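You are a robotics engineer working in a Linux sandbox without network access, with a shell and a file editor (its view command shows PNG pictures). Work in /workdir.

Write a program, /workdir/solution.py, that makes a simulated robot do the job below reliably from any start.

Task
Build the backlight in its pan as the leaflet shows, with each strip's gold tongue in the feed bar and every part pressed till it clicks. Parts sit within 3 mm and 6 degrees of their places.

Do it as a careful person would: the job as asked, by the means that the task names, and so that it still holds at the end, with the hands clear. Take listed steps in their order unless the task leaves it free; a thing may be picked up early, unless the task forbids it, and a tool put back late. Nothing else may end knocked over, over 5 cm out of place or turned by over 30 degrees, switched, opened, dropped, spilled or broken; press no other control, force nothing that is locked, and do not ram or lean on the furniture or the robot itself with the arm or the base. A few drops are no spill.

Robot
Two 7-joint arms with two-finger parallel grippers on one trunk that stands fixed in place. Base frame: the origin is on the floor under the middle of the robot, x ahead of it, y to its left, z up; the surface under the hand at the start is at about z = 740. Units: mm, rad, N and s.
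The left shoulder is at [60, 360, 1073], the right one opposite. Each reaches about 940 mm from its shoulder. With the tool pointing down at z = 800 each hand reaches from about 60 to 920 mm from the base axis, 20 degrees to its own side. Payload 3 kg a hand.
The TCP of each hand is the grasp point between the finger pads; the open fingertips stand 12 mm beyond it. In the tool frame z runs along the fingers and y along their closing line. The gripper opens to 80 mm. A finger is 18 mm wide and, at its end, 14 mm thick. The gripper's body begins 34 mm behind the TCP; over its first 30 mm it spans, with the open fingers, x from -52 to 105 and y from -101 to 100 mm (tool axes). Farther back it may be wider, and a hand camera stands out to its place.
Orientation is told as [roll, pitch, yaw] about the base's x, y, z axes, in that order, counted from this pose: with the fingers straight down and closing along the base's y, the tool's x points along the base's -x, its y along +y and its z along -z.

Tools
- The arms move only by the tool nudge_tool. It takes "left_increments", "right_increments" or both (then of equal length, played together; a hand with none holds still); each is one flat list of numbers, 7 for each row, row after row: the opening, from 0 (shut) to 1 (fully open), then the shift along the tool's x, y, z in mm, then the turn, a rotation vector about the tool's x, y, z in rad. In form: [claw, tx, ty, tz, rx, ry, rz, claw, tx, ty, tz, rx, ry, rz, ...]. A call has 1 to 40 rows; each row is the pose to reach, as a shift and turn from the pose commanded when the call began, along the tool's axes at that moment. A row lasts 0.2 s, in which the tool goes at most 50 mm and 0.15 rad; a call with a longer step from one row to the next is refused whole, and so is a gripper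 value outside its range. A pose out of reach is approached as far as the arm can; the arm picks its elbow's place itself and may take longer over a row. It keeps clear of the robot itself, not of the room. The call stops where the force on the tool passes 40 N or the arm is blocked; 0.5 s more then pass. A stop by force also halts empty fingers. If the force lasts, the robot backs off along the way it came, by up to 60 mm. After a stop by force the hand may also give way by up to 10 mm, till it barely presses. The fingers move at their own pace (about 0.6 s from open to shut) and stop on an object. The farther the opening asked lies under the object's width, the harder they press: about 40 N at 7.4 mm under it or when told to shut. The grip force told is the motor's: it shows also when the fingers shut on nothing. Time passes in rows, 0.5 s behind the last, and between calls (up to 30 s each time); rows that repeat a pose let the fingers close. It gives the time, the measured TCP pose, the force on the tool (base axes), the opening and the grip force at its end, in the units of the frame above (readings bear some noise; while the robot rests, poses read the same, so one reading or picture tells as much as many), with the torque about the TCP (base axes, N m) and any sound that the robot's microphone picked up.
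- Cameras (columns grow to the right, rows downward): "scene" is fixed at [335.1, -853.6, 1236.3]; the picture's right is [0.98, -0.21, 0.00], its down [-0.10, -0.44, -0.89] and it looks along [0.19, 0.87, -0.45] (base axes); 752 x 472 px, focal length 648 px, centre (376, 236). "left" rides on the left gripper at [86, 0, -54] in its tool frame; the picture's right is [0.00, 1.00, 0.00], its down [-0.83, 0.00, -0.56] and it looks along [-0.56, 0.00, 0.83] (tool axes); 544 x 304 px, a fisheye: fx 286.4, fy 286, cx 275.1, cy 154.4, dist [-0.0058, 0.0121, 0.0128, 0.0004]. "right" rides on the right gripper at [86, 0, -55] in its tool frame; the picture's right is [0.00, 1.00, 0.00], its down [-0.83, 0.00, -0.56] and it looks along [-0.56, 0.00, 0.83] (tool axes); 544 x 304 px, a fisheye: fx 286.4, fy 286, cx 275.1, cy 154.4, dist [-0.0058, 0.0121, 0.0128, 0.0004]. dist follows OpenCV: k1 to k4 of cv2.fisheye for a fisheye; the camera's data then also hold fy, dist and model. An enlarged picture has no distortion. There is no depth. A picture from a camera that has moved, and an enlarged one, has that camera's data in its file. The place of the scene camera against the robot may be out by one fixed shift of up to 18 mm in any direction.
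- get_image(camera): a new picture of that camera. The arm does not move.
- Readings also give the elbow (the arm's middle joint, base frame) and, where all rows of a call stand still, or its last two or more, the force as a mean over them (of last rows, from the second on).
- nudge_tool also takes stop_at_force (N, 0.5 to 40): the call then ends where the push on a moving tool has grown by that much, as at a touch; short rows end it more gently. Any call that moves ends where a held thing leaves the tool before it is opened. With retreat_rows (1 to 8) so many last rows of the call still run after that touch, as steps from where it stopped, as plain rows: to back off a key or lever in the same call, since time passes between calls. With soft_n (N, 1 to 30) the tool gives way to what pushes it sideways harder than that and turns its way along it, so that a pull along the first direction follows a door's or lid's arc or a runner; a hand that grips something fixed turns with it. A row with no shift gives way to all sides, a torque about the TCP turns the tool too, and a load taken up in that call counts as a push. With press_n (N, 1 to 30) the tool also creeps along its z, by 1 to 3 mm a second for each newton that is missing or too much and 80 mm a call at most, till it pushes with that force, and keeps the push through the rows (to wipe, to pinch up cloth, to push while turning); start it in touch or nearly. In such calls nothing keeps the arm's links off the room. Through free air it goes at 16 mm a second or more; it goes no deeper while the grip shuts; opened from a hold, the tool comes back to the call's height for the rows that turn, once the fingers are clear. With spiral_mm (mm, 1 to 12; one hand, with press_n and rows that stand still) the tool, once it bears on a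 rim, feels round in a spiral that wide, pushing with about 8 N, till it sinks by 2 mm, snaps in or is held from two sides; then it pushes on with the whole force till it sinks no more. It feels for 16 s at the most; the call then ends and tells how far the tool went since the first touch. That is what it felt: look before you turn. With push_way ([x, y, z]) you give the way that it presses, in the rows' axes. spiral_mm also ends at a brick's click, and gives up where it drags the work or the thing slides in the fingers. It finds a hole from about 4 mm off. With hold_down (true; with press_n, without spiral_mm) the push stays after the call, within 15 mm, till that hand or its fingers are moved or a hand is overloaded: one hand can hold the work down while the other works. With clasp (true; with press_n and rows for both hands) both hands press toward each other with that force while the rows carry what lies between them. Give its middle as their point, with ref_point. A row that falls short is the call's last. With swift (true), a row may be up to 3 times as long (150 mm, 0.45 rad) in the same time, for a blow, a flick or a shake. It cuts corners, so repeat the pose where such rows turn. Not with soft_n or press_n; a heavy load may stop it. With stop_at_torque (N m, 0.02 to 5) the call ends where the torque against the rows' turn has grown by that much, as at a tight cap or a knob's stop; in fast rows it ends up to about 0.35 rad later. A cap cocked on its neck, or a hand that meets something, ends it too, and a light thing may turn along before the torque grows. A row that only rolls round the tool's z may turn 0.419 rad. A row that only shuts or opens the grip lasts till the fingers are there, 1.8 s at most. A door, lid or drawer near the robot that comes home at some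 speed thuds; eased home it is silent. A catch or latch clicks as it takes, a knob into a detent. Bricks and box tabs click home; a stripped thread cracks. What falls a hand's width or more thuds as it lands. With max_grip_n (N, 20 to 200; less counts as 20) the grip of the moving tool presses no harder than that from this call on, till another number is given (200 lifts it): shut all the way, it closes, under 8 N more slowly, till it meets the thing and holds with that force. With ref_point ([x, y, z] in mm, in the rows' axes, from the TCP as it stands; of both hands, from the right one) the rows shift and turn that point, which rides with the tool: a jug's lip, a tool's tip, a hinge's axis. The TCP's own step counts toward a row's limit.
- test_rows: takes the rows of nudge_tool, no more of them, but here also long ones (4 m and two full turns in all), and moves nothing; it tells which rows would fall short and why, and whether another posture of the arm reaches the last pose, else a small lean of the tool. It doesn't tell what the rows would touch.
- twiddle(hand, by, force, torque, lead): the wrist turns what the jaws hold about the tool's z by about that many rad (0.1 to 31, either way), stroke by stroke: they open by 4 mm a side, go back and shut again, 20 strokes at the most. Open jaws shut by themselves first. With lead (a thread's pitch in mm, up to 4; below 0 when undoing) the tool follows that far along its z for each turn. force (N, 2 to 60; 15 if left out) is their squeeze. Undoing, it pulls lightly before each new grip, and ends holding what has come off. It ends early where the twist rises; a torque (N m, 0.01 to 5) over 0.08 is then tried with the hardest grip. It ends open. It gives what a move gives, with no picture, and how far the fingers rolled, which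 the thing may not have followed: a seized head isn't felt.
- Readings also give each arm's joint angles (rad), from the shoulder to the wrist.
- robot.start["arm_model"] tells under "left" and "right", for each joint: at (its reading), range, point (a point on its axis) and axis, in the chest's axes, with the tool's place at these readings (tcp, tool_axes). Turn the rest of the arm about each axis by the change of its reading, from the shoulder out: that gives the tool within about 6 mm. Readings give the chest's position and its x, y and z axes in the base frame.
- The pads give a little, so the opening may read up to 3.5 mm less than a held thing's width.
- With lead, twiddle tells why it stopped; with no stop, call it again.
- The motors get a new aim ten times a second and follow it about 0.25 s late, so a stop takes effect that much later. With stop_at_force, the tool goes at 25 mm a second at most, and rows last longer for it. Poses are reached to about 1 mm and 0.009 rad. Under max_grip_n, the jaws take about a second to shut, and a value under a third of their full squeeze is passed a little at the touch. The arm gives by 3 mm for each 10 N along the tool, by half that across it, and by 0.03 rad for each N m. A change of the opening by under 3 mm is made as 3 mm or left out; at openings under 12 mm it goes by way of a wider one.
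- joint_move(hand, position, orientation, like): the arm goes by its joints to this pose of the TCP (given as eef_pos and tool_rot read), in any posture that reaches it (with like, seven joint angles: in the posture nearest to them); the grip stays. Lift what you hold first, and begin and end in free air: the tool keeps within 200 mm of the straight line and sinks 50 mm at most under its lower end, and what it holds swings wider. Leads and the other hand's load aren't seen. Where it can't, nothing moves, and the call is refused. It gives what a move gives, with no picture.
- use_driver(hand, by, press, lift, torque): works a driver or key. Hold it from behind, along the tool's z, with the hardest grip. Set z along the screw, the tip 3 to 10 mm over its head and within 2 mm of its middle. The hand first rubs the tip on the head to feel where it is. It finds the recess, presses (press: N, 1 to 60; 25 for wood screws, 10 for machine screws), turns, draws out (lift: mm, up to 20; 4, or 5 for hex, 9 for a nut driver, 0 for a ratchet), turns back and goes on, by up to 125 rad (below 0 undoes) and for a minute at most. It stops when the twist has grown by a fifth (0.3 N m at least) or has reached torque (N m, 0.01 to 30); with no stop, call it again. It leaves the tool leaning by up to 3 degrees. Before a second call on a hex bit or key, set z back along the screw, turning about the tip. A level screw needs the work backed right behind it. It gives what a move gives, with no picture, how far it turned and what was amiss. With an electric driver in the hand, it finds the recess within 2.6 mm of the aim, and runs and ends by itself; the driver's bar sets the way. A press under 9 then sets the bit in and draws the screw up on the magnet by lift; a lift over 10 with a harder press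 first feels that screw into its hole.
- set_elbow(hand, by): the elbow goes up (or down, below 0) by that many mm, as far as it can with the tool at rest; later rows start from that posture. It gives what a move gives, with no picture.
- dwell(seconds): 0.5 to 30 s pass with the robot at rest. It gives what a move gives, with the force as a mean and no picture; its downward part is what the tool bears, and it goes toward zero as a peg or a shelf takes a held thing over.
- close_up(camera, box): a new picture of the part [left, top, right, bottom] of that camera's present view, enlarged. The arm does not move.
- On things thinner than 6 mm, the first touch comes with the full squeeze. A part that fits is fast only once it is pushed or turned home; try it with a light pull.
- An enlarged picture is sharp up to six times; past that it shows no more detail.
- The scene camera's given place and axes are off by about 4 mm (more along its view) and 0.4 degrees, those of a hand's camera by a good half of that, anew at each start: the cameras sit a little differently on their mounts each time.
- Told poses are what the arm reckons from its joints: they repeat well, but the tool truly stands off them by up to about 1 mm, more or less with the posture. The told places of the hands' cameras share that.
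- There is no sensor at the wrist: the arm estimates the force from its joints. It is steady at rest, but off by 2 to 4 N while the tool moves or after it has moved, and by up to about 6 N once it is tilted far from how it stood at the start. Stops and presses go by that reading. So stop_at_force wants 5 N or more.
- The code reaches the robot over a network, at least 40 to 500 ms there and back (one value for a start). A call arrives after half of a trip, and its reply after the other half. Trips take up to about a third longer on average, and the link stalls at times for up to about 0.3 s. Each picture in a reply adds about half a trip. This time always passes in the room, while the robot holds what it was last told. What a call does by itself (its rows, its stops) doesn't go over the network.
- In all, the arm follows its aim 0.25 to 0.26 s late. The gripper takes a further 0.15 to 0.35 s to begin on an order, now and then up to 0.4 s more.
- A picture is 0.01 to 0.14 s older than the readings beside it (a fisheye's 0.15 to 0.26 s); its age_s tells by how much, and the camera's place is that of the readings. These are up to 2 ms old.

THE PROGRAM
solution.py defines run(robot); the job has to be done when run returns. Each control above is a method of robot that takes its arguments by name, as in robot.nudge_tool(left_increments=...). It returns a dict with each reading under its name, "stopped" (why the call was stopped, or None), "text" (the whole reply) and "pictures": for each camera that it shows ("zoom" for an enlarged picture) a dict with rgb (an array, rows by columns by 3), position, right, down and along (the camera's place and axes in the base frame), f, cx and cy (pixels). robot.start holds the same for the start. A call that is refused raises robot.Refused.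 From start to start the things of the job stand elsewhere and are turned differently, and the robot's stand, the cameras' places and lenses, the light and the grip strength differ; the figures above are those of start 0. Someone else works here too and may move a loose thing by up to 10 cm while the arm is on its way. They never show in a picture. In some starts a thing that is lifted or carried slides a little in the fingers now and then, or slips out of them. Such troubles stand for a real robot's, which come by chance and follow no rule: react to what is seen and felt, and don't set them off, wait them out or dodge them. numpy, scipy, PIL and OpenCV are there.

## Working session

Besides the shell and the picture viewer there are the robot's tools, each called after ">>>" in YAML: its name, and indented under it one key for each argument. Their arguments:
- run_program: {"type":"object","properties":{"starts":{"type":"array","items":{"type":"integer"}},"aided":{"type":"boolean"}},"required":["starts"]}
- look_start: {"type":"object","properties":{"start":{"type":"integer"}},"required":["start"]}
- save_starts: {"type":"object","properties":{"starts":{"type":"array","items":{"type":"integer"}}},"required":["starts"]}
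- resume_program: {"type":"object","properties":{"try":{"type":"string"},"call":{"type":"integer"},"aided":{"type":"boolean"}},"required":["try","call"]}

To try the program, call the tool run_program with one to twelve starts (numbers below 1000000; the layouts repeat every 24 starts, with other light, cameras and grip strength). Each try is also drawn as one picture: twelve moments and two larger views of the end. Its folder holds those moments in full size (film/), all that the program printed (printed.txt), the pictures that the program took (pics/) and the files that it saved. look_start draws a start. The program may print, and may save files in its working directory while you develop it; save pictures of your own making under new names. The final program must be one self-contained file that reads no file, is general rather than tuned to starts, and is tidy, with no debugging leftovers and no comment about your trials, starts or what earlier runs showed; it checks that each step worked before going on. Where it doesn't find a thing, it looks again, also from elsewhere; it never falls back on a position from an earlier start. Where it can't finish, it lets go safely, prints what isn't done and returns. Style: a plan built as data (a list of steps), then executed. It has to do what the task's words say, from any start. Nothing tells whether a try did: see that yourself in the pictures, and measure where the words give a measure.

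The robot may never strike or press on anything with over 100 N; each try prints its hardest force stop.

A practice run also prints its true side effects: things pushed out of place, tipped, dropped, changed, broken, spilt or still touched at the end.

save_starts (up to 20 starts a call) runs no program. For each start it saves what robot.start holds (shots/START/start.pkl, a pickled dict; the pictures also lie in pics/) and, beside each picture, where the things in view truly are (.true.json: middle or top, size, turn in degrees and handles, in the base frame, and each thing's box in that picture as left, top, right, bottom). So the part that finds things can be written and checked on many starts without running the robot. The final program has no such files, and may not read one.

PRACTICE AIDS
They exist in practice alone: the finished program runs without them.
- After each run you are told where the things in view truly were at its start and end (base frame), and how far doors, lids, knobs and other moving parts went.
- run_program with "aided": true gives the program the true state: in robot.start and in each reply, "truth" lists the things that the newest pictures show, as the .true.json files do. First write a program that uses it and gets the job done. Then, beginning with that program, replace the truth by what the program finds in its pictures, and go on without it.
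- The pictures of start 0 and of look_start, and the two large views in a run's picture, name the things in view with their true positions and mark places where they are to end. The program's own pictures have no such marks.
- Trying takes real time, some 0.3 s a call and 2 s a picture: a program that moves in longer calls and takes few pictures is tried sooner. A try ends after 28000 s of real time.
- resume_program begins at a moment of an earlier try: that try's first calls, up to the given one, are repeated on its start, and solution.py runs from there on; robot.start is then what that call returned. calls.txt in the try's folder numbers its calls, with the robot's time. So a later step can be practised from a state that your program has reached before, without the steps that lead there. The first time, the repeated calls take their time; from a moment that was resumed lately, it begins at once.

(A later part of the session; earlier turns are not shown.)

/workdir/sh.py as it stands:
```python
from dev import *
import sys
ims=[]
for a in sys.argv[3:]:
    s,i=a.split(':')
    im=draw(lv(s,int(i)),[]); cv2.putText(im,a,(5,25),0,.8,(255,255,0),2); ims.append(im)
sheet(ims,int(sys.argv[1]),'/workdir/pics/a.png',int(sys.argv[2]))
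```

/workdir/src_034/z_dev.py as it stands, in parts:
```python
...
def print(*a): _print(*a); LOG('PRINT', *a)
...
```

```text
truly, at the end (base frame, mm): green feed bar middle [484.0, 137.0, 765.0], turned 90.0 degrees; short light strip middle [461.0, 9.0, 768.0], turned -90.0 degrees; short light strip middle [509.0, 9.0, 768.0], turned -90.0 degrees; short light strip middle [557.0, 9.0, 768.0], turned -90.0 degrees; short light strip middle [413.0, 8.0, 768.0], turned -90.0 degrees; white support pin middle [533.0, -74.0, 768.0], turned -49.0 degrees; white support pin middle [533.0, 86.0, 768.0], turned -137.0 degrees; white support pin middle [437.0, 85.0, 768.0], turned 115.0 degrees; white support pin middle [437.0, -75.0, 768.0], turned 81.0 degrees; white support pin middle [485.0, 6.0, 768.0], turned 115.0 degrees; black end rail middle [484.0, 162.0, 776.0], turned 90.0 degrees; black end rail middle [485.0, -141.0, 776.0], turned -90.0 degrees; red screen brush middle [318.0, 422.0, 785.0], turned -90.0 degrees; yellow swab tube middle [318.0, -398.0, 780.0], turned -90.0 degrees; blue screen spray middle [322.0, -340.0, 795.0], turned -90.0 degrees; green polish jar middle [322.0, 362.0, 769.0], turned -90.0 degrees
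light strip at (-24, -2) of the pan: TEST DROP at [ 7. 98. 55.]
support pin at (-48, -85) of the pan: no support pin is to be seen
end rail at (0, 152) of the pan: TEST DROP at [-10. -17.  63.]
end rail at (0, 152) of the pan: the end rail lay on its side
end rail at (0, -152) of the pan: TEST DROP at [ -40. -171.   47.]
end rail at (0, -152) of the pan: the end rail lay too close to the pan
end rail at (0, -152) of the pan: the end rail is no longer where it was seen
end rail at (0, -152) of the pan: the end rail lay on its side
Every part has clicked home.
seated 12 real 2000 cpu 222

start 284: the program ran to its end; ended at 1831 s after 936 calls; force stops 0; side effects: none; picture: runs/038_start284/film.png
truly, at the start (base frame, mm): green feed bar middle [419.0, 90.0, 769.0], turned 0.0 degrees; short light strip middle [589.0, 154.0, 768.0], turned 0.0 degrees; short light strip middle [589.0, 200.0, 768.0], turned 180.0 degrees; short light strip middle [589.0, 246.0, 768.0], turned 0.0 degrees; short light strip middle [589.0, -234.0, 768.0], turned 180.0 degrees; white support pin middle [425.0, 214.0, 763.0], turned -115.0 degrees; white support pin middle [467.0, -282.0, 763.0], turned -90.0 degrees; white support pin middle [390.0, -233.0, 763.0], turned -101.0 degrees; white support pin middle [396.0, -283.0, 763.0], turned 175.0 degrees; white support pin middle [387.0, -337.0, 763.0], turned -165.0 degrees; black end rail middle [587.0, -282.0, 758.0], turned -90.0 degrees; black end rail middle [587.0, -328.0, 758.0], turned -90.0 degrees; blue screen spray middle [422.0, -390.0, 795.0], turned -90.0 degrees; yellow swab tube middle [418.0, -448.0, 780.0], turned -90.0 degrees; purple screen cloth middle [563.0, -450.0, 759.0],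 its own corners [[495.0, -359.0, 759.0], [568.0, -442.0, 741.0], [616.0, -496.0, 741.0], [591.0, -347.0, 740.0]], 24% lying open; backlight pan middle [585.0, -40.0, 765.0], turned -90.0 degrees
truly, at the end (base frame, mm): green feed bar middle [585.0, 86.0, 765.0], turned -90.0 degrees; short light strip middle [513.0, -42.0, 768.0], turned -90.0 degrees; short light strip middle [609.0, -42.0, 768.0], turned -90.0 degrees; short light strip middle [657.0, -42.0, 768.0], turned -90.0 degrees; short light strip middle [561.0, -42.0, 768.0], turned -90.0 degrees; white support pin middle [633.0, 35.0, 768.0], turned -159.0 degrees; white support pin middle [633.0, -125.0, 768.0], turned -104.0 degrees; white support pin middle [585.0, -45.0, 768.0], turned -101.0 degrees; white support pin middle [537.0, 35.0, 768.0], turned 114.0 degrees; white support pin middle [537.0, -125.0, 768.0], turned -103.0 degrees; black end rail middle [596.0, 155.0, 770.0], turned -90.0 degrees; black end rail middle [587.0, -328.0, 758.0], turned -90.0 degrees; yellow swab tube middle [418.0, -448.0, 780.0], turned -90.0 degrees; blue screen spray middle [422.0, -390.0, 795.0], turned -90.0 degrees; red screen brush middle [418.0, 372.0, 785.0], turned -90.0 degrees; green polish jar middle [422.0, 312.0, 769.0], turned -90.0 degrees
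light strip at (-24, -2) of the pan: TEST DROP at [ -21. -147.   55.]
end rail at (0, 152) of the pan: TEST DROP at [-11.  59.  55.]
end rail at (0, 152) of the pan: the fingers met something on their way down to the end rail
end rail at (0, 152) of the pan: the fingers met something on their way down to the end rail
end rail at (0, 152) of the pan: the end rail lay on its side
end rail at (0, 152) of the pan: the end rail lay upside down
end rail at (0, 152) of the pan: the end rail does not lie in its seat
end rail at (0, 152) of the pan: the end rail lay upside down
end rail at (0, 152) of the pan: the end rail lay upside down
Not done: end rail at (0, 152) of the pan; end rail at (0, -152) of the pan
seated 10 real 2285 cpu 136

start 286: the program ran to its end; ended at 1632 s after 716 calls; force stops 0; side effects: none; picture: runs/038_start286/film.png
truly, at the start (base frame, mm): green feed bar middle [469.0, 90.0, 769.0], turned 0.0 degrees; short light strip middle [639.0, 154.0, 768.0], turned 0.0 degrees; short light strip middle [639.0, 200.0, 768.0], turned -180.0 degrees; short light strip middle [639.0, 246.0, 768.0], turned 0.0 degrees; short light strip middle [639.0, -234.0, 768.0], turned -180.0 degrees; white support pin middle [499.0, -172.0, 763.0], turned 137.0 degrees; white support pin middle [456.0, -159.0, 763.0], turned 93.0 degrees; white support pin middle [452.0, -314.0, 763.0], turned 86.0 degrees; white support pin middle [445.0, -30.0, 763.0], turned 42.0 degrees; white support pin middle [507.0, -42.0, 763.0], turned -94.0 degrees; black end rail middle [637.0, -282.0, 758.0], turned -90.0 degrees; black end rail middle [637.0, -328.0, 758.0], turned -90.0 degrees; blue screen spray middle [472.0, -390.0, 795.0],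 turned -90.0 degrees; yellow swab tube middle [468.0, -448.0, 780.0], turned -90.0 degrees; green polish jar middle [472.0, 312.0, 769.0], turned -90.0 degrees; red screen brush middle [468.0, 372.0, 785.0], turned -90.0 degrees
truly, at the end (base frame, mm): green feed bar middle [635.0, 87.0, 765.0], turned 90.0 degrees; short light strip middle [563.0, -41.0, 768.0], turned -90.0 degrees; short light strip middle [611.0, -41.0, 768.0], turned -90.0 degrees; short light strip middle [659.0, -41.0, 768.0], turned -90.0 degrees; short light strip middle [707.0, -41.0, 768.0], turned -90.0 degrees; white support pin middle [683.0, -124.0, 768.0], turned 137.0 degrees; white support pin middle [587.0, -124.0, 768.0], turned 108.0 degrees; white support pin middle [587.0, 36.0, 768.0], turned 158.0 degrees; white support pin middle [635.0, -44.0, 768.0], turned 42.0 degrees; white support pin middle [683.0, 36.0, 768.0], turned -96.0 degrees; black end rail middle [635.0, 112.0, 776.0], turned 90.0 degrees; black end rail middle [664.0, -212.0, 759.0], turned -91.0 degrees; yellow swab tube middle [468.0, -448.0, 780.0], turned -90.0 degrees; blue screen spray middle [472.0, -390.0, 795.0], turned -90.0 degrees; red screen brush middle [468.0, 372.0, 785.0], turned -90.0 degrees; green polish jar middle [472.0, 312.0, 769.0], turned -90.0 degrees
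light strip at (24, -2) of the pan: the left arm does not get to its goal
light strip at (-24, -2) of the pan: TEST DROP at [ 20. 194.  55.]
end rail at (0, 152) of the pan: TEST DROP at [-11.  96.  55.]
end rail at (0, -152) of the pan: TEST DROP at [ -40. -171.   47.]
end rail at (0, -152) of the pan: the end rail lay too close to the pan
end rail at (0, -152) of the pan: the end rail is not rightly in the fingers
end rail at (0, -152) of the pan: the fingers met something on their way down to the end rail
end rail at (0, -152) of the pan: the fingers met something on their way down to the end rail
end rail at (0, -152) of the pan: the end rail is no longer where it was seen
end rail at (0, -152) of the pan: the end rail is not rightly in the fingers
end rail at (0, -152) of the pan: the end rail is not rightly in the fingers
Not done: end rail at (0, -152) of the pan
seated 11 real 1859 cpu 200
```

```bash
cd /workdir && for s in 264 276 278 286; do echo == $s; grep -v -E "parked|untangled| pan \[|joints" runs/038_start$s/log.txt | awk '/TEST DROP/{n=NR} {a[NR]=$0} END{for(i=n;i<n+19&&i<=NR;i++)print a[i]}' | grep -v "of the pan$" | cut -c1-150; done
```

```text
== 264
[v20 c57] PRINT feed bar at (0, 126) of the pan: TEST DROP at [-24. 126.  44.]
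[v30 c79] survey rail(2,-288,0) rail(2,-242,0) trip(4,-194,13) trip(4,194,12) trip(4,240,12) trip(5,286,11)  bar(0,126,10)  pin(-164,-275,0)  pin(-123
[v30 c79]   option 7.08 left [-24.   14.5] [-23.8  125.99  24.16  -1.58  -0.  ] [-135.01   89.86  268.03    0.     -0.  ]
[v31 c82]   pre [ 0.11  0.09 -0.31 -0.33  1.35  0.53] 0.78
[v31 c88]   at [-0.35  0.36  3.55  4.32 -0.67 -6.19]
[v31 c88] PRINT feed bar at (0, 126) of the pan: the fingers met something on their way down to the feed bar
[v41 c110] survey rail(2,-288,0) rail(2,-242,0) trip(4,-194,13) trip(4,194,13) trip(4,240,12) trip(4,286,13)  bar(-0,126,10)  pin(-188,-200,-18)  pin(
[v41 c110]   option 7.1 right [-24.   14.5] [-24.04 126.18  25.05   1.56   0.  ] [-135.07   89.88  268.03    0.     -0.  ]
[v42 c113]   pre [ 0.35 -0.2  -0.5   0.16 -3.36  5.33] 0.86
[v42 c116]   at [-0.63 -0.49  2.76  5.87 -0.9  -4.3 ]
[v42 c116] PRINT feed bar at (0, 126) of the pan: the fingers met something on their way down to the feed bar
[v52 c138] survey rail(2,-288,0) rail(2,-242,0) trip(4,-194,13) trip(4,286,12) trip(4,194,12) trip(4,240,12)  bar(0,126,9)  pin(-186,-199,0)  pin(-122
[v52 c138]   option 7.13 left [24.  14.5] [ 24.3  125.56  23.89  -1.58   0.  ] [-134.94   89.94  268.03    0.     -0.  ]
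[v53 c141]   pre [-0.06  0.05  0.25 -0.16 -0.34 -0.82] 0.84
[v53 c144]   at [ 0.08  0.54  3.37 -3.99 -4.46  0.13]
[v53 c144] PRINT feed bar at (0, 126) of the pan: the fingers met something on their way down to the feed bar
== 276
[v91 c510] PRINT end rail at (0, -152) of the pan: TEST DROP at [ -40. -171.   55.]
[v101 c531] survey rail(-1,-174,7)
[v101 c542] PRINT end rail at (0, -152) of the pan: the end rail lay too close to the pan
[v111 c563] survey rail(29,-171,0)
[v111 c564]   option 11.23 right [12. 19.] [  41.17 -170.87   19.     -3.14   -0.  ] [ -12.  -151.5   37.    -0.    -0. ]
[v112 c568]   pre [ 0.74 -0.32 -0.39 -0.16 -1.71  0.81] 0.85
[v112 c573]   at [-1.11  1.03 19.2  -0.15  0.29 -1.13]
[v112 c573] PRINT end rail at (0, -152) of the pan: the fingers met something on their way down to the end rail
[v122 c597] survey rail(29,-171,0)
[v122 c598]   option 13.46 right [-70.  19.] [ -40.91 -171.31   19.      0.     -0.  ] [ -70.  -151.5   37.     0.    -0. ]
[v123 c601]   pre [-0.5  -0.06  1.5   0.24 -4.81  0.38] 0.75
[v123 c606]   at [ 0.77  0.15 17.77  1.78  2.81  7.  ]
[v123 c606] PRINT end rail at (0, -152) of the pan: the fingers met something on their way down to the end rail
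[v133 c628] survey rail(29,-171,0)
[v133 c629]   option 17.23 right [12. 19.] [  41.24 -170.92   19.     -3.14   -0.  ] [ -12.  -151.5   37.    -0.    -0. ]
== 278
[v75 c460] PRINT end rail at (0, -152) of the pan: TEST DROP at [ -12. -172.   55.]
[v85 c481] survey rail(-4,-171,0)
[v85 c482]   option 11.94 right [-40.  19.] [ -44.12 -170.22   19.     -0.01   -0.  ] [ -40.  -151.5   37.     0.    -0. ]
[v86 c485]   pre [-0.   -0.07  0.16  0.01  2.92 -0.27] 0.86
[v86 c488]   at [ 0.    0.14 19.28 -0.01 -0.92  0.35]
[v86 c488] PRINT end rail at (0, -152) of the pan: the fingers met something on their way down to the end rail
[v96 c510] survey rail(-4,-171,0)
[v96 c511]   option 13.44 right [-70.  19.] [ -74.06 -169.56   19.     -0.01   -0.  ] [ -70.  -151.5   37.     0.    -0. ]
[v97 c514]   pre [ 0.28 -0.1   0.09 -0.05  3.1   2.76] 0.84
[v97 c519]   at [ 0.25  0.06 19.26 -0.96  0.9   1.51]
[v97 c519] PRINT end rail at (0, -152) of the pan: the fingers met something on their way down to the end rail
[v107 c541] survey rail(-4,-171,0)
[v107 c542]   option 17.94 right [-40.  19.] [ -44.23 -169.98   19.     -0.01   -0.  ] [ -40.  -151.5   37.     0.    -0. ]
[v108 c545]   pre [ 0.15 -0.2   0.23  0.03  2.65  0.61] 0.85
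[v108 c550]   at [ 0.27  0.22 19.32 -0.02 -0.65 -4.37]
[v108 c550] PRINT end rail at (0, -152) of the pan: the fingers met something on their way down to the end rail
== 286
[v87 c489] PRINT end rail at (0, -152) of the pan: TEST DROP at [ -40. -171.   47.]
[v97 c510] survey rail(-3,-174,6)
[v97 c520] PRINT end rail at (0, -152) of the pan: the end rail lay too close to the pan
[v107 c541] survey rail(82,-54,23)
[v107 c542]   option 5.16 right [-12.  19.] [ 82.7  -66.06  42.19   1.58  -0.01] [ -12.  -151.5   37.    -0.    -0. ]
[v108 c545]   pre [-1.57 -4.08  0.45  0.3   0.82 -5.61] 0.8
[v108 c552]   at [-0.42 -0.08  0.96 -0.65 -4.24  0.97]
[v108 c553]   gripped 0.0 [-0.3  -0.18  0.01 -2.    5.   -0.05]
[v108 c553] PRINT end rail at (0, -152) of the pan: the end rail is not rightly in the fingers
[v118 c575] survey rail(31,-172,0)
[v118 c577]   option 11.23 right [12. 19.] [  42.61 -172.11   19.      3.14   -0.  ] [ -12.  -151.5   37.    -0.    -0. ]
[v119 c581]   pre [-1.14 -0.77  1.55  0.1   3.59 -0.83] 0.52
[v119 c586]   at [-0.16 -0.55 17.43 -2.9   8.58  5.39]
[v119 c586] PRINT end rail at (0, -152) of the pan: the fingers met something on their way down to the end rail
[v129 c609] survey rail(30,-173,0)
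```

```bash
cd /workdir && for s in 284 270 272 266; do echo == $s; grep -v -E "parked|untangled| pan \[|joints" runs/038_start$s/log.txt | awk '/TEST DROP/{n=NR} {a[NR]=$0} END{for(i=n;i<=NR;i++)print a[i]}' | grep -v -E "of the pan$| hold " | awk '/ down /{d++; if(d>2) next} !/ down /{d=0} {print}' | sed -e 's/end rail at .* of the pan: //' -e 's/  */ /g' | cut -c1-110 | head -$([ $s = 284 ] && echo 52 || echo 19); done
```

```text
== 284
[v65 c394] PRINT TEST DROP at [-11. 59. 55.]
[v75 c415] survey rail(1,-289,0) rail(86,-56,17)
[v75 c416] option 60.38 right [-12. 14.] [ 86.14 -68.11 30.75 1.57 0. ] [-84.98 39.17 268.76 0. -0. ]
[v76 c419] pre [-0.63 -1.78 1.46 -0.21 -0.73 1.32] 0.79
[v76 c424] at [ 0.2 -0.04 7.1 4.21 2.51 -2.44]
[v76 c424] PRINT the fingers met something on their way down to the end rail
[v86 c446] survey rail(1,-288,0) rail(85,-55,18)
[v86 c446] option 59.57 left [14.36 19.84] [ 85.88 -40.19 37.9 -1.57 -0.3 ] [-84.83 39.03 268.76 -0. 0. ]
[v87 c449] pre [ 6.92 -1.56 -2. -0.23 -1.79 5.18] 0.74
[v87 c455] at [ 0.95 0.26 4.31 2.33 0.09 -1.26]
[v87 c455] PRINT the fingers met something on their way down to the end rail
[v97 c477] survey rail(1,-289,0) rail(-1,56,15)
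[v97 c478] option 5.32 left [-12. 19.] [-12.89 56.16 34.17 0. 0. ] [ 12. 151.5 37. -3.14 -0. ]
[v98 c481] pre [-0.21 0.33 2.72 0.06 -6.59 1.83] 0.59
[v98 c491] at [-0.69 -0.38 -0.25 -1.57 -0.2 4.73]
[v98 c492] gripped 10.8 [-0. -0.38 -0.1 0. 0. 0. ]
[v98 c497] taken 13.2 10.8 [-3.31 0.21 -1.09 -2.41 11.08 9.4 ] [-0.2 -0.06 0.78 2.34 1.18 0.74 -0.29] [ 0.84 0
[v98 c509] PRINT the end rail lay on its side
[v108 c530] survey rail(1,-289,0) rail(11,-196,14)
[v108 c531] option 2.79 right [-12. 14.] [ -1.25 -195.36 28.16 0. 0.01] [ 12. 151.5 32. -3.14 -0. ]
[v109 c534] pre [ 0.47 -0.78 0.88 0.15 -0.91 -0.52] 0.91
[v109 c544] at [ 0.12 0.21 -0.06 0.51 2.43 2.87]
[v109 c545] gripped 13.0 [-0. 0.1 -0. 0. 0. -0. ]
[v110 c554] down 9.74 [-0.6 -0.66 9.73 -0.42 -0.61 -4.03] 10
[v111 c561] down 9.78 [ 0.42 -0.09 9.78 8.6 -0.1 2.23] 10
[v119 c617] taken 13.2 13.0 [-1.91 -0.41 -1.03 -3.03 0.97 -0.84] [ 0.33 0.17 0.04 2.4 1.87 1.38 -1.03] [ 2.26 
[v119 c633] PRINT the end rail lay upside down
[v129 c654] survey rail(1,-289,0) rail(8,195,14)
[v129 c655] option 2.47 left [-40. 14.] [-31.96 195.38 27.7 0. 0. ] [-40. 151.5 32. -0. -0. ]
[v130 c658] pre [-2.28 -0.18 0.04 0.12 -0.78 -1.97] 0.73
[v130 c668] at [-0.36 0.45 0.34 -0.63 -0.12 6.71]
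[v130 c669] gripped 13.2 [ 0. 0.55 0.1 -0. -2. -0.02]
[v131 c677] down 2.32 [ 0.71 -0.05 2.31 3.25 -13.54 -3.95] 10
[v131 c682] press 24 3.72 [-0.13 -1.03] 0 [ 2.1 -1.3 2. ]
[v131 c683] PRINT the end rail does not lie in its seat
[v141 c704] survey rail(1,-289,0) rail(1,152,23)
[v141 c705] option 3.84 left [-14.36 14.84] [-14.2 153.7 36.9 0.04 -0.33] [-14.36 151.5 32.84 -0. -0.3 ]
[v142 c708] pre [ 1.48 -0.47 -0.28 -0.23 3.75 0.96] 0.81
[v142 c714] at [ 0.48 0.37 -0.68 -5.97 8.33 -0.81]
[v142 c715] gripped 13.2 [ 0.02 0.06 0.06 -0. -0. -0. ]
[v143 c722] down 6.32 [ 1.75 0.26 6.07 2.83 -2.37 -4.82] 10
[v144 c734] down 8.26 [ 2.54 -0.56 8.03 -3.27 -0.01 0.88] 10
[v152 c807] taken 13.2 13.2 [-1.95 -0.24 0.13 7.17 3.46 -3.72] [ 2.26 -1.45 -1.92 2.47 -1.09 -0.4 0.91] [ 0.29
[v152 c818] PRINT the end rail lay upside down
[v162 c839] survey rail(1,-289,0) rail(9,-195,14)
[v162 c840] option 4.9 right [-70. 14.] [ -60.89 -194.4 28.41 -0.02 0.01] [-70. 151.5 32. -0. -0. ]
[v163 c843] pre [ 0.25 -0.68 0.15 -0.05 0.38 1.73] 0.92
[v163 c847] at [-0.55 -0.43 -0.9 0.11 -3.49 -0.22]
[v163 c848] gripped 13.2 [ 0.3 -0.32 0.1 1. 5. -0.09]
[v164 c856] down 9.53 [ 0.42 0.15 9.54 1.89 -2.8 7.59] 10
[v165 c863] down 9.96 [ 0.62 -0.01 9.96 -0.17 -3.15 -5.43] 10
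[v173 c919] taken 13.2 13.2 [-3.7 -0.93 -0.93 -4.45 4.84 -4.91] [ 0.16 0.04 0.28 2.57 1.96 1.34 -1.08] [ 2.07 
== 270
[v61 c346] PRINT TEST DROP at [-11. 96. 63.]
[v71 c367] survey rail(-84,-284,0) rail(85,-55,18)
[v71 c368] option 47.35 right [-86. 19.] [ 84.2 -140.35 38.45 1.56 0.01] [-84.78 39.47 268.13 0. -0. ]
[v72 c371] pre [ 2.93 -2.64 0.95 -0.04 0.73 6.95] 0.79
[v72 c378] at [ 0.29 -0.05 0.45 -7.84 2.9 1.27]
[v72 c379] gripped 0.0 [-0.4 0.24 -0.01 0. 0. 0. ]
[v72 c379] PRINT the end rail is not rightly in the fingers
[v82 c401] survey rail(-84,-283,0) rail(86,-54,17)
[v82 c402] option 61.12 right [-12. 14.] [ 86.11 -66.2 30.8 1.57 -0.01] [-84.67 39.37 268.13 0. -0. ]
[v83 c405] pre [-1.37 -1.83 0.87 -0.09 0.76 -5.98] 0.73
[v83 c415] at [ 0.28 -0.11 7.21 0.67 -0.09 0.33]
[v83 c415] PRINT the fingers met something on their way down to the end rail
[v93 c437] survey rail(-84,-284,0) rail(86,-55,16)
[v93 c438] option 59.6 right [-40. 14.] [ 86.74 -95.64 29. 1.58 -0.01] [-84.8 39.42 268.13 0. -0. ]
[v94 c441] pre [ 2.87 -1.67 0.81 -0.13 0.85 -8.89] 0.6
[v94 c448] at [ 0.41 -0.07 1.08 -5.4 2.46 -3.2 ]
[v94 c449] gripped 2.9 [ -1.35 -6.66 1.42 -16.03 -5.02 -2.96]
[v94 c449] PRINT the end rail is not rightly in the fingers
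[v94 c454] PRINT the right arm does not get to its goal
== 272
[v62 c369] PRINT TEST DROP at [-12. 134. 63.]
[v72 c390] survey rail(3,-288,0) rail(-1,142,16)
[v72 c390] option 50.14 left [12. 14.] [ 11.53 142.96 30.06 3.14 -0.01] [ 15.2 40.27 267.69 0. -0. ]
[v73 c394] pre [ 0.73 0.93 -1.73 0.09 -3.65 -4.63] 0.64
[v73 c400] at [ 0.33 0.9 10.97 -5.66 4.92 -2.11]
[v73 c400] PRINT the fingers met something on their way down to the end rail
[v83 c423] survey rail(3,-288,0) rail(-0,145,22)
[v83 c423] option 9.96 right [-12. 16.52] [-12.38 144.38 41.09 -0. 0. ] [ 15.28 40.1 267.69 0. -0. ]
[v83 c424] option 9.96 right [-12. 16.52] [-12.38 144.38 41.09 -0. 0. ] [ 15.28 40.1 267.69 0. -0. ]
[v84 c427] pre [-1.05 -1.03 -0.32 0.02 0.96 -0.2 ] 0.55
[v84 c436] at [ 0.11 0.5 -0.02 -4.02 4.55 -0.59]
[v84 c437] gripped 0.0 [-0. 0.39 0.1 -0. 0. -0. ]
[v84 c446] option 2.92 right [-40. 14.] [ -33. -196. 26. -0.01 -0. ] [-40. 151.5 32. -0.01 -0. ]
[v85 c449] pre [-0.05 -4.55 0.03 -0.03 0.16 5.11] 0.17
[v85 c449] PRINT the end rail is no longer where it was seen
[v95 c470] survey rail(3,-288,0) rail(-1,141,16)
[v95 c470] option 50.84 left [-40. 14.] [-40.83 143.03 29.61 -0. -0. ] [ 15.09 40.12 267.69 0. -0. ]
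[v96 c473] pre [ 3.48 1.14 -1.05 0.09 1.15 2.17] 0.6
[v96 c483] at [-0.49 -1.71 10.79 -1.27 -0.34 -0.2 ]
== 266
[v68 c416] PRINT TEST DROP at [-12. 172. 63.]
[v78 c438] survey rail(80,-279,0) rail(84,-54,19)
[v78 c439] option 47.42 right [-12. 19.] [ 84.33 -66.47 38.05 1.57 0. ] [ 15.2 89.56 268.07 0. -0. ]
[v79 c442] pre [-1.27 -3.34 0.26 -0.04 -0.03 2.2 ] 0.68
[v79 c445] at [-0.3 0.05 0.21 -1.32 -1.11 4.04]
[v79 c446] gripped 0.0 [ 0. 0.05 0. 0. -0. 0. ]
[v79 c446] PRINT the end rail is not rightly in the fingers
[v89 c468] survey rail(80,-279,0) rail(84,-54,21)
[v89 c468] option 6.23 left [12. 19.] [ 83.43 -42.46 40.01 -1.56 0.02] [ 12. 151.5 37. 3.14 -0. ]
[v90 c471] pre [ 2.55 -3.79 -2.89 1.07 -3.33 -5.85] 0.57
[v90 c476] at [ 0.37 0.31 1.26 -2.3 -0.21 -1.27]
[v90 c477] gripped 0.0 [-0.99 0.31 -0.42 2.87 0.01 6. ]
[v90 c477] PRINT the end rail is not rightly in the fingers
[v100 c499] survey rail(80,-279,0) rail(86,-55,16)
[v100 c499] option 59.67 right [-40. 14.] [ 86.39 -95.55 29.49 1.58 -0.01] [ 15.33 89.55 268.07 0. -0. ]
[v101 c502] pre [ 3.34 -2.07 0.49 -0.07 0.96 -8.4 ] 0.62
[v101 c512] at [ 0.14 0.1 8.41 1. -3.37 -4.83]
[v101 c512] PRINT the fingers met something on their way down to the end rail
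[v111 c534] survey rail(80,-279,0) rail(85,-53,17)
```

```bash
cd /workdir && for s in 268 274; do grep -B9 "does not lie in its seat" runs/038_start$s/log.txt | grep -E "option|hold|down|press|gripped|pre " | sed -e 's/  */ /g' | cut -c1-110; done; grep -E "^\[v(131|14[3-9]|15[0-2]) " runs/038_start284/log.txt | grep -E "hold|down| pan \[" | sed -e 's/  */ /g' | cut -c1-90 | head -24;  python sh.py 2 600 038_284:131 038_284:142 038_284:143 038_284:146
```

```text
[v95 c512] hold [-0.05 0.04 -0.4 -0.05 0.65 1.65] 0.86
[v95 c521] down 3.03 [ 1.49 0.15 2.7 0.71 -7.33 3.3 ] 10
[v96 c523] hold [ -0.18 -0.01 0. 0.38 -32.84 -0.12] 0.85
[v96 c528] down 2.47 [ 1.33 0.31 2.36 -4.4 -6.19 1.59] 10
[v96 c536] press 24 3.91 [-0.31 -1.9 ] 0 [-1.1 -1.3 4.4]
[v79 c439] gripped 13.1 [ 0.1 -0.94 0. -0. -0. 2. ]
[v80 c442] hold [-0.51 -0.08 0.96 0.68 14.61 -6.44] 0.74
[v80 c447] down 6.6 [ 1.48 -0.16 6.57 -1.36 4.9 -6.87] 10
[v81 c449] hold [-0.12 0.01 0.13 0.35 5.49 -0.23] 0.77
[v81 c451] down 2.17 [ 1.43 0.33 2.16 1.05 -3.62 -1.52] 10
[v81 c456] press 24 3.72 [ 0.03 -0.78] 0 [-2.9 -1.7 6. ]
[v131 c672] hold [ 1.83 -0.03 -0.18 0.71 16.34 -0.06] 0.83
[v131 c672] pan [-0.49 0.14 1.84 0. 0. 0.62] 0.94
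[v131 c677] down 2.32 [ 0.71 -0.05 2.31 3.25 -13.54 -3.95] 10
[v143 c718] hold [-1.61 -0.04 0.59 0.24 -6.06 -1.02] 0.77
[v143 c718] pan [ 1.41 -0.51 0.62 0. 0. -2.98] 0.68
[v143 c722] down 6.32 [ 1.75 0.26 6.07 2.83 -2.37 -4.82] 10
[v144 c724] hold [ -0.08 -0.13 0.88 0.31 -27.63 3.67] 0.69
[v144 c724] pan [ 0.27 -0.51 0.44 0. 0. 0.06] 0.67
[v144 c734] down 8.26 [ 2.54 -0.56 8.03 -3.27 -0.01 0.88] 10
[v145 c736] hold [-0.06 -0.02 0.04 0.11 -0.74 -0.41] 0.72
[v145 c736] pan [-0. 0.19 0.16 0. 0. -2.34] 0.67
[v145 c740] down 7.38 [ 1.43 0.43 7.1 0.92 -4.74 0.78] 10
[v146 c742] hold [ -0.13 0.14 -0.68 -0.05 -17.75 -2.25] 0.79
[v146 c742] pan [ 0.66 0.39 0.32 0. 0. -3.02] 0.61
[v146 c750] down 6.97 [ 1.77 -0.1 6.75 2.88 -7.49 -1.36] 10
[v147 c752] hold [ 0.12 -0.18 0.88 0.44 0.35 3.57] 0.75
[v147 c752] pan [ 0.3 -0.18 0.38 0. 0. -1.05] 0.63
[v147 c761] down 7.62 [ 3.66 -0.26 7.24 2.38 -6.12 -1.63] 10
[v148 c763] hold [-0.04 0.02 0.01 0.51 -3.76 1.52] 0.8
[v148 c763] pan [ 0.98 -0.29 -0.09 0. 0. -0.29] 0.62
[v148 c770] down 8.55 [ 0.78 0.1 8.32 -1.5 -6.86 -1.76] 10
[v149 c772] hold [-0.02 -0. 0. 0.67 -1.8 0.8 ] 0.76
[v149 c772] pan [ 0.31 0.17 -0. 0. 0. -0.53] 0.61
[v149 c775] down 8.42 [ 2.75 0.16 8.06 1.54 -4.67 0.55] 10
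```

View /workdir/pics/a.png

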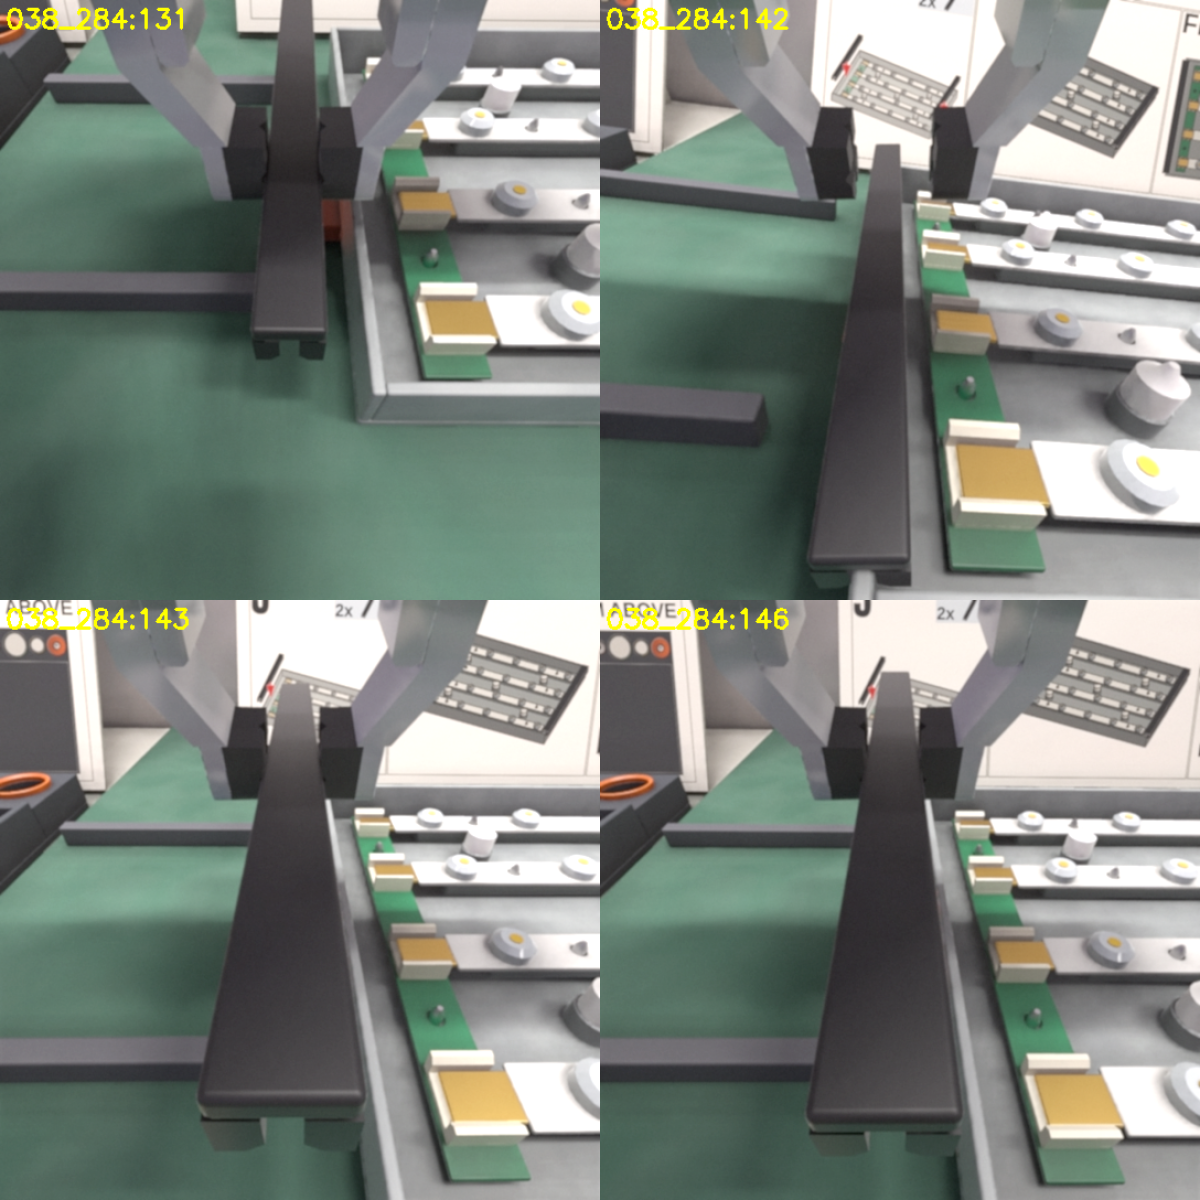

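```bash
cd /workdir && cat st6.py; python st6.py 038 | tail -32; python - <<'P'
import glob,re,numpy as np
hs=[];lean=[]
for f in sorted(glob.glob('/workdir/runs/0[23]*/log.txt')):
    rail=False
    for l in open(f):
        if ' at (' in l and 'PRINT' not in l: rail='end rail' in l
        if not rail: continue
        m=re.search(r' down ([-\d.]+)',l)
        if m: h=float(m[1])
        if ' option' in l: o=float(l.replace(']',' ').split()[-1])
        m=re.search(r' press 24 ([-\d.]+)',l)
        if m: hs.append((h,float(m[1]))); lean.append(o)
hs.sort(); print(len(hs),hs[:3],hs[-14:],sum(abs(np.array(lean))>.1))
P
```

```text
import glob,re,sys,numpy as np
num=lambda s:[float(x) for x in re.findall(r'-?\d+\.?\d*(?:e-?\d+)?',s)]
first=[];out=[]
for f in sorted(sum([glob.glob(f'runs/{r}_*/log.txt') for r in sys.argv[1:]],[])):
    rail=False; S=[]
    for l in open(f):
        w=l.split()
        if len(w)<3: continue
        if l.rstrip().endswith('of the pan') and 'PRINT' not in l: rail='rail' in l; S.append([])
        if not rail: continue
        n=num(l.split(']',1)[1])
        if w[2]=='down': S[-1].append([n[0],n[1],n[5],None])
        if w[2]=='hold' and S[-1]: S[-1][-1][3]=n[4]
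    for s in S:
        if len(s)==1: first.append(s[0][1])
        elif s: out.append(' '.join(('%.1f(%.0f,%.0f,%.0f)'%(x,h,p,r) if r is not None else '%.1f'%x+'!'*(h>2.5)) for h,x,p,r in s))
print(len(first),np.round(np.percentile(first,[0,10,50,90,100]),1)); print(' | '.join(out))
9 [-0.6 -0.3  0.2  0.6  0.7]
1.5(3,-7,-33) 1.3 | 1.5(7,5,5) 1.4 | 0.1(8,4,1) 0.9 | -0.6(10,-1,-4) 0.4(10,-0,-1) -1.3(10,-1,-1) -0.6(10,-3,0) 0.4(10,-1,-6) -2.0(10,-5,-1) -0.3(10,-6,7) -0.9(10,5,-3) 1.7(10,-2,2) -2.8! | 1.8(6,-2,-28) 2.5(8,-0,-1) 1.4(7,-5,-18) 1.8(7,-7,0) 3.7(8,-6,-4) 0.8(9,-7,-2) 2.8(8,-5,-3) 2.6(9,-1,-0) 3.8(8,-1,-10) -0.5! | 0.4(10,-3,7) 0.6(10,-3,-6) -0.3(10,4,-1) 0.1(9,-3,4) 1.3(10,3,1) -0.8(10,-1,9) 0.1(10,1,1) -0.5(10,0,-5) 2.2(10,1,6) -1.5!
105 [(-0.56, -1.19), (-0.47, -1.23), (-0.42, -1.18)] [(1.43, -0.44), (1.48, -0.4), (1.65, -0.85), (1.73, -1.07), (2.17, 3.72), (2.24, -0.74), (2.25, 3.74), (2.28, -0.94), (2.31, 0.05), (2.32, 3.72), (2.33, -0.02), (2.37, -0.34), (2.47, -0.01), (2.47, 3.91)] 4
```

```bash
cd /workdir && sed -n '/def hide/,/^    def [a-z]*(/p' src/c_view.py | head -24; sed -n '/^def fit/,$p' src/c_view.py; cat t24.py dev.py
```

```text
    def hide(self, pose, solids):
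        """Marks what these convex solids cover as not to be seen."""
        for solid in solids:
            grown = solid + np.sign(solid - solid.mean(0))
            hull = cv2.convexHull(np.clip(self.project(apply(pose, grown)), -3e4, 3e4).astype(np.int32))
            cv2.fillConvexPoly(self.clear, hull, 0)

    def shows(self, pixels):
def fit(shape, pose, views, spread, reaches=(3, 2, 1, 0.6), about=None):
    """Refines the pose of a shape; gives it with the share of its outline that lies on edges.

    `spread` holds the expected shifts and turns, in the frame `about` or else in the shape's own.
    """
    about = pose if about is None else about
    starts, rest = [inv(view.camera) @ about for view in views], inv(about) @ pose
    x, share = adjust(lambda x: [(v, s @ twist(x) @ rest, shape) for v, s in zip(views, starts)], spread, reaches)
    return about @ twist(x) @ rest, share


from t10 import *
import re,dev,glob
dev.LOG=lambda *a:None
S=[]
def DBG(name,pan,found):
    if name in('light strip','feed bar'): S.extend(sorted([s for _,s in found],reverse=True))
dev.DEBUG=DBG
names=[str(s) for s in PLAN]
for r in sys.argv[1:]:
    L=open(rd(r)+'/log.txt').read().split('\n')
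    first=True
    for a,b in zip(L,L[1:]):
        m=re.match(r'\[v(\d+) c\d+\] survey',a)
        if not m: continue
        if first: first=False; continue
        k=[i for i,n in enumerate(names) if n in b]
        if not k or k[0]>4: continue
        e=int(m[1]); t=time.time(); S.clear(); j=mk(r,range(e-9,e+1),k[0])
        P=[p for p in j.loose if p.kind in(BAR,STRIP)]
        old=[np.array(eval(x)) for x in re.findall(r'(?:trip| bar)(\([^)]*\))',a)]
        new=[(inv(j.pan)@p.pose)[:3,3] for p in P]
        d=max([min(norm(n-o) for o in old) for n in new]) if old and new else -1
        print(r,e,'need',5-k[0],'old',len(old),'new',len(P),'d %.0f'%d,'min %.2f'%min(S[:5-k[0]] or [0]),'t',round(time.time()-t),flush=True)
import glob,pickle,time
exec(''.join(open(f).read() for f in sorted(glob.glob('/workdir/src/[a-y]_*.py'))))
from vis import load,sheet
np.set_printoptions(precision=2,suppress=True,linewidth=200)
def told(p): T=np.eye(4); T[:3]=np.column_stack([p['right'],p['down'],p['along'],p['position']]); return T
def readpose(r,h): return frame(r[h+'_eef_pos'],*r[h+'_tool_rot'][::-1])
def tmount(s,h):
    d=pickle.load(open(f'/workdir/shots/{s}/start.pkl','rb')); return inv(readpose(d,h))@told(d['pictures'][h])
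def mkview(p,h,tm,mount=None): return View(p,readpose(p['read'],h),tm if mount is None else mount,p['read'][h+'_gripper_width'],1)
def draw(view,items,k=1,crop=False):
    im=cv2.resize(np.clip(255*(view.rgb/255)**.8,0,255).astype(np.uint8),None,fx=k,fy=k,interpolation=cv2.INTER_CUBIC); U=[]
    for pose,shape in items:
        T=inv(view.camera)@pose; e=Edges(view,T,shape,.6); ok=(e.weight>.3)&(abs(e.misses(T))<3)
        for u,o in zip(view.pixels(apply(T,e.points)),ok):
            u=(u+.5)*k-.5; U.append(u); cv2.circle(im,tuple(np.rint(u).astype(int)),1 if k>1 else 0,(0,255,255) if o else (255,0,0),-1)
    if crop and U:
        a=np.maximum(np.min(U,0)-25,0).astype(int); b=(np.max(U,0)+25).astype(int); im=im[a[1]:b[1],a[0]:b[0]]
    return im[::-1,::-1].copy()

NOM=np.array([[0,0.827,0.5622,-85.62],[1,0,0,0],[0,0.5622,-0.827,54.16],[0,0,0,1]])
def six(E): return np.r_[E[:3,3],Rotation.from_matrix(E[:3,:3]).as_rotvec()*1e3]
def LOG(*a): print(*[np.round(x, 2) if isinstance(x, (float, np.floating, np.ndarray, list)) else x for x in a])
SHOW=[0]
def DEBUG(name,pan,found):
    if SHOW[0]: print(name,(lambda t:' '.join(t.split()).replace('[ ','['))(' | '.join(f"{(inv(pan)@p)[:3,3].round().astype(int)} {np.degrees(angles(p)).round().astype(int)} {s:.2f}" for p,s in sorted(found,key=lambda r:-r[1])[:SHOW[0]])))
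def rd(n): return glob.glob(f'/workdir/runs/{n}*' if '_' not in n else f'/workdir/runs/{n.replace("_","_start")}')[0]
def lv(run,i):
    d=pickle.load(open(f'{rd(run)}/v{i:03d}.pkl','rb')); d['rgb']=cv2.imdecode(d['png'],1)
    v=View(d,d['hand'],d['mount'],d['opening'],d['gain']); v.pan=d['pan']; v.side=d['side']; return v
def show(run,ids,cols=4,size=450):
    ims=[]
    for i in ids:
        im=draw(lv(run,i),[]); cv2.putText(im,str(i),(5,25),0,.8,(255,255,0),2); ims.append(im)
    sheet(ims,cols,'/workdir/pics/a.png',size)
```

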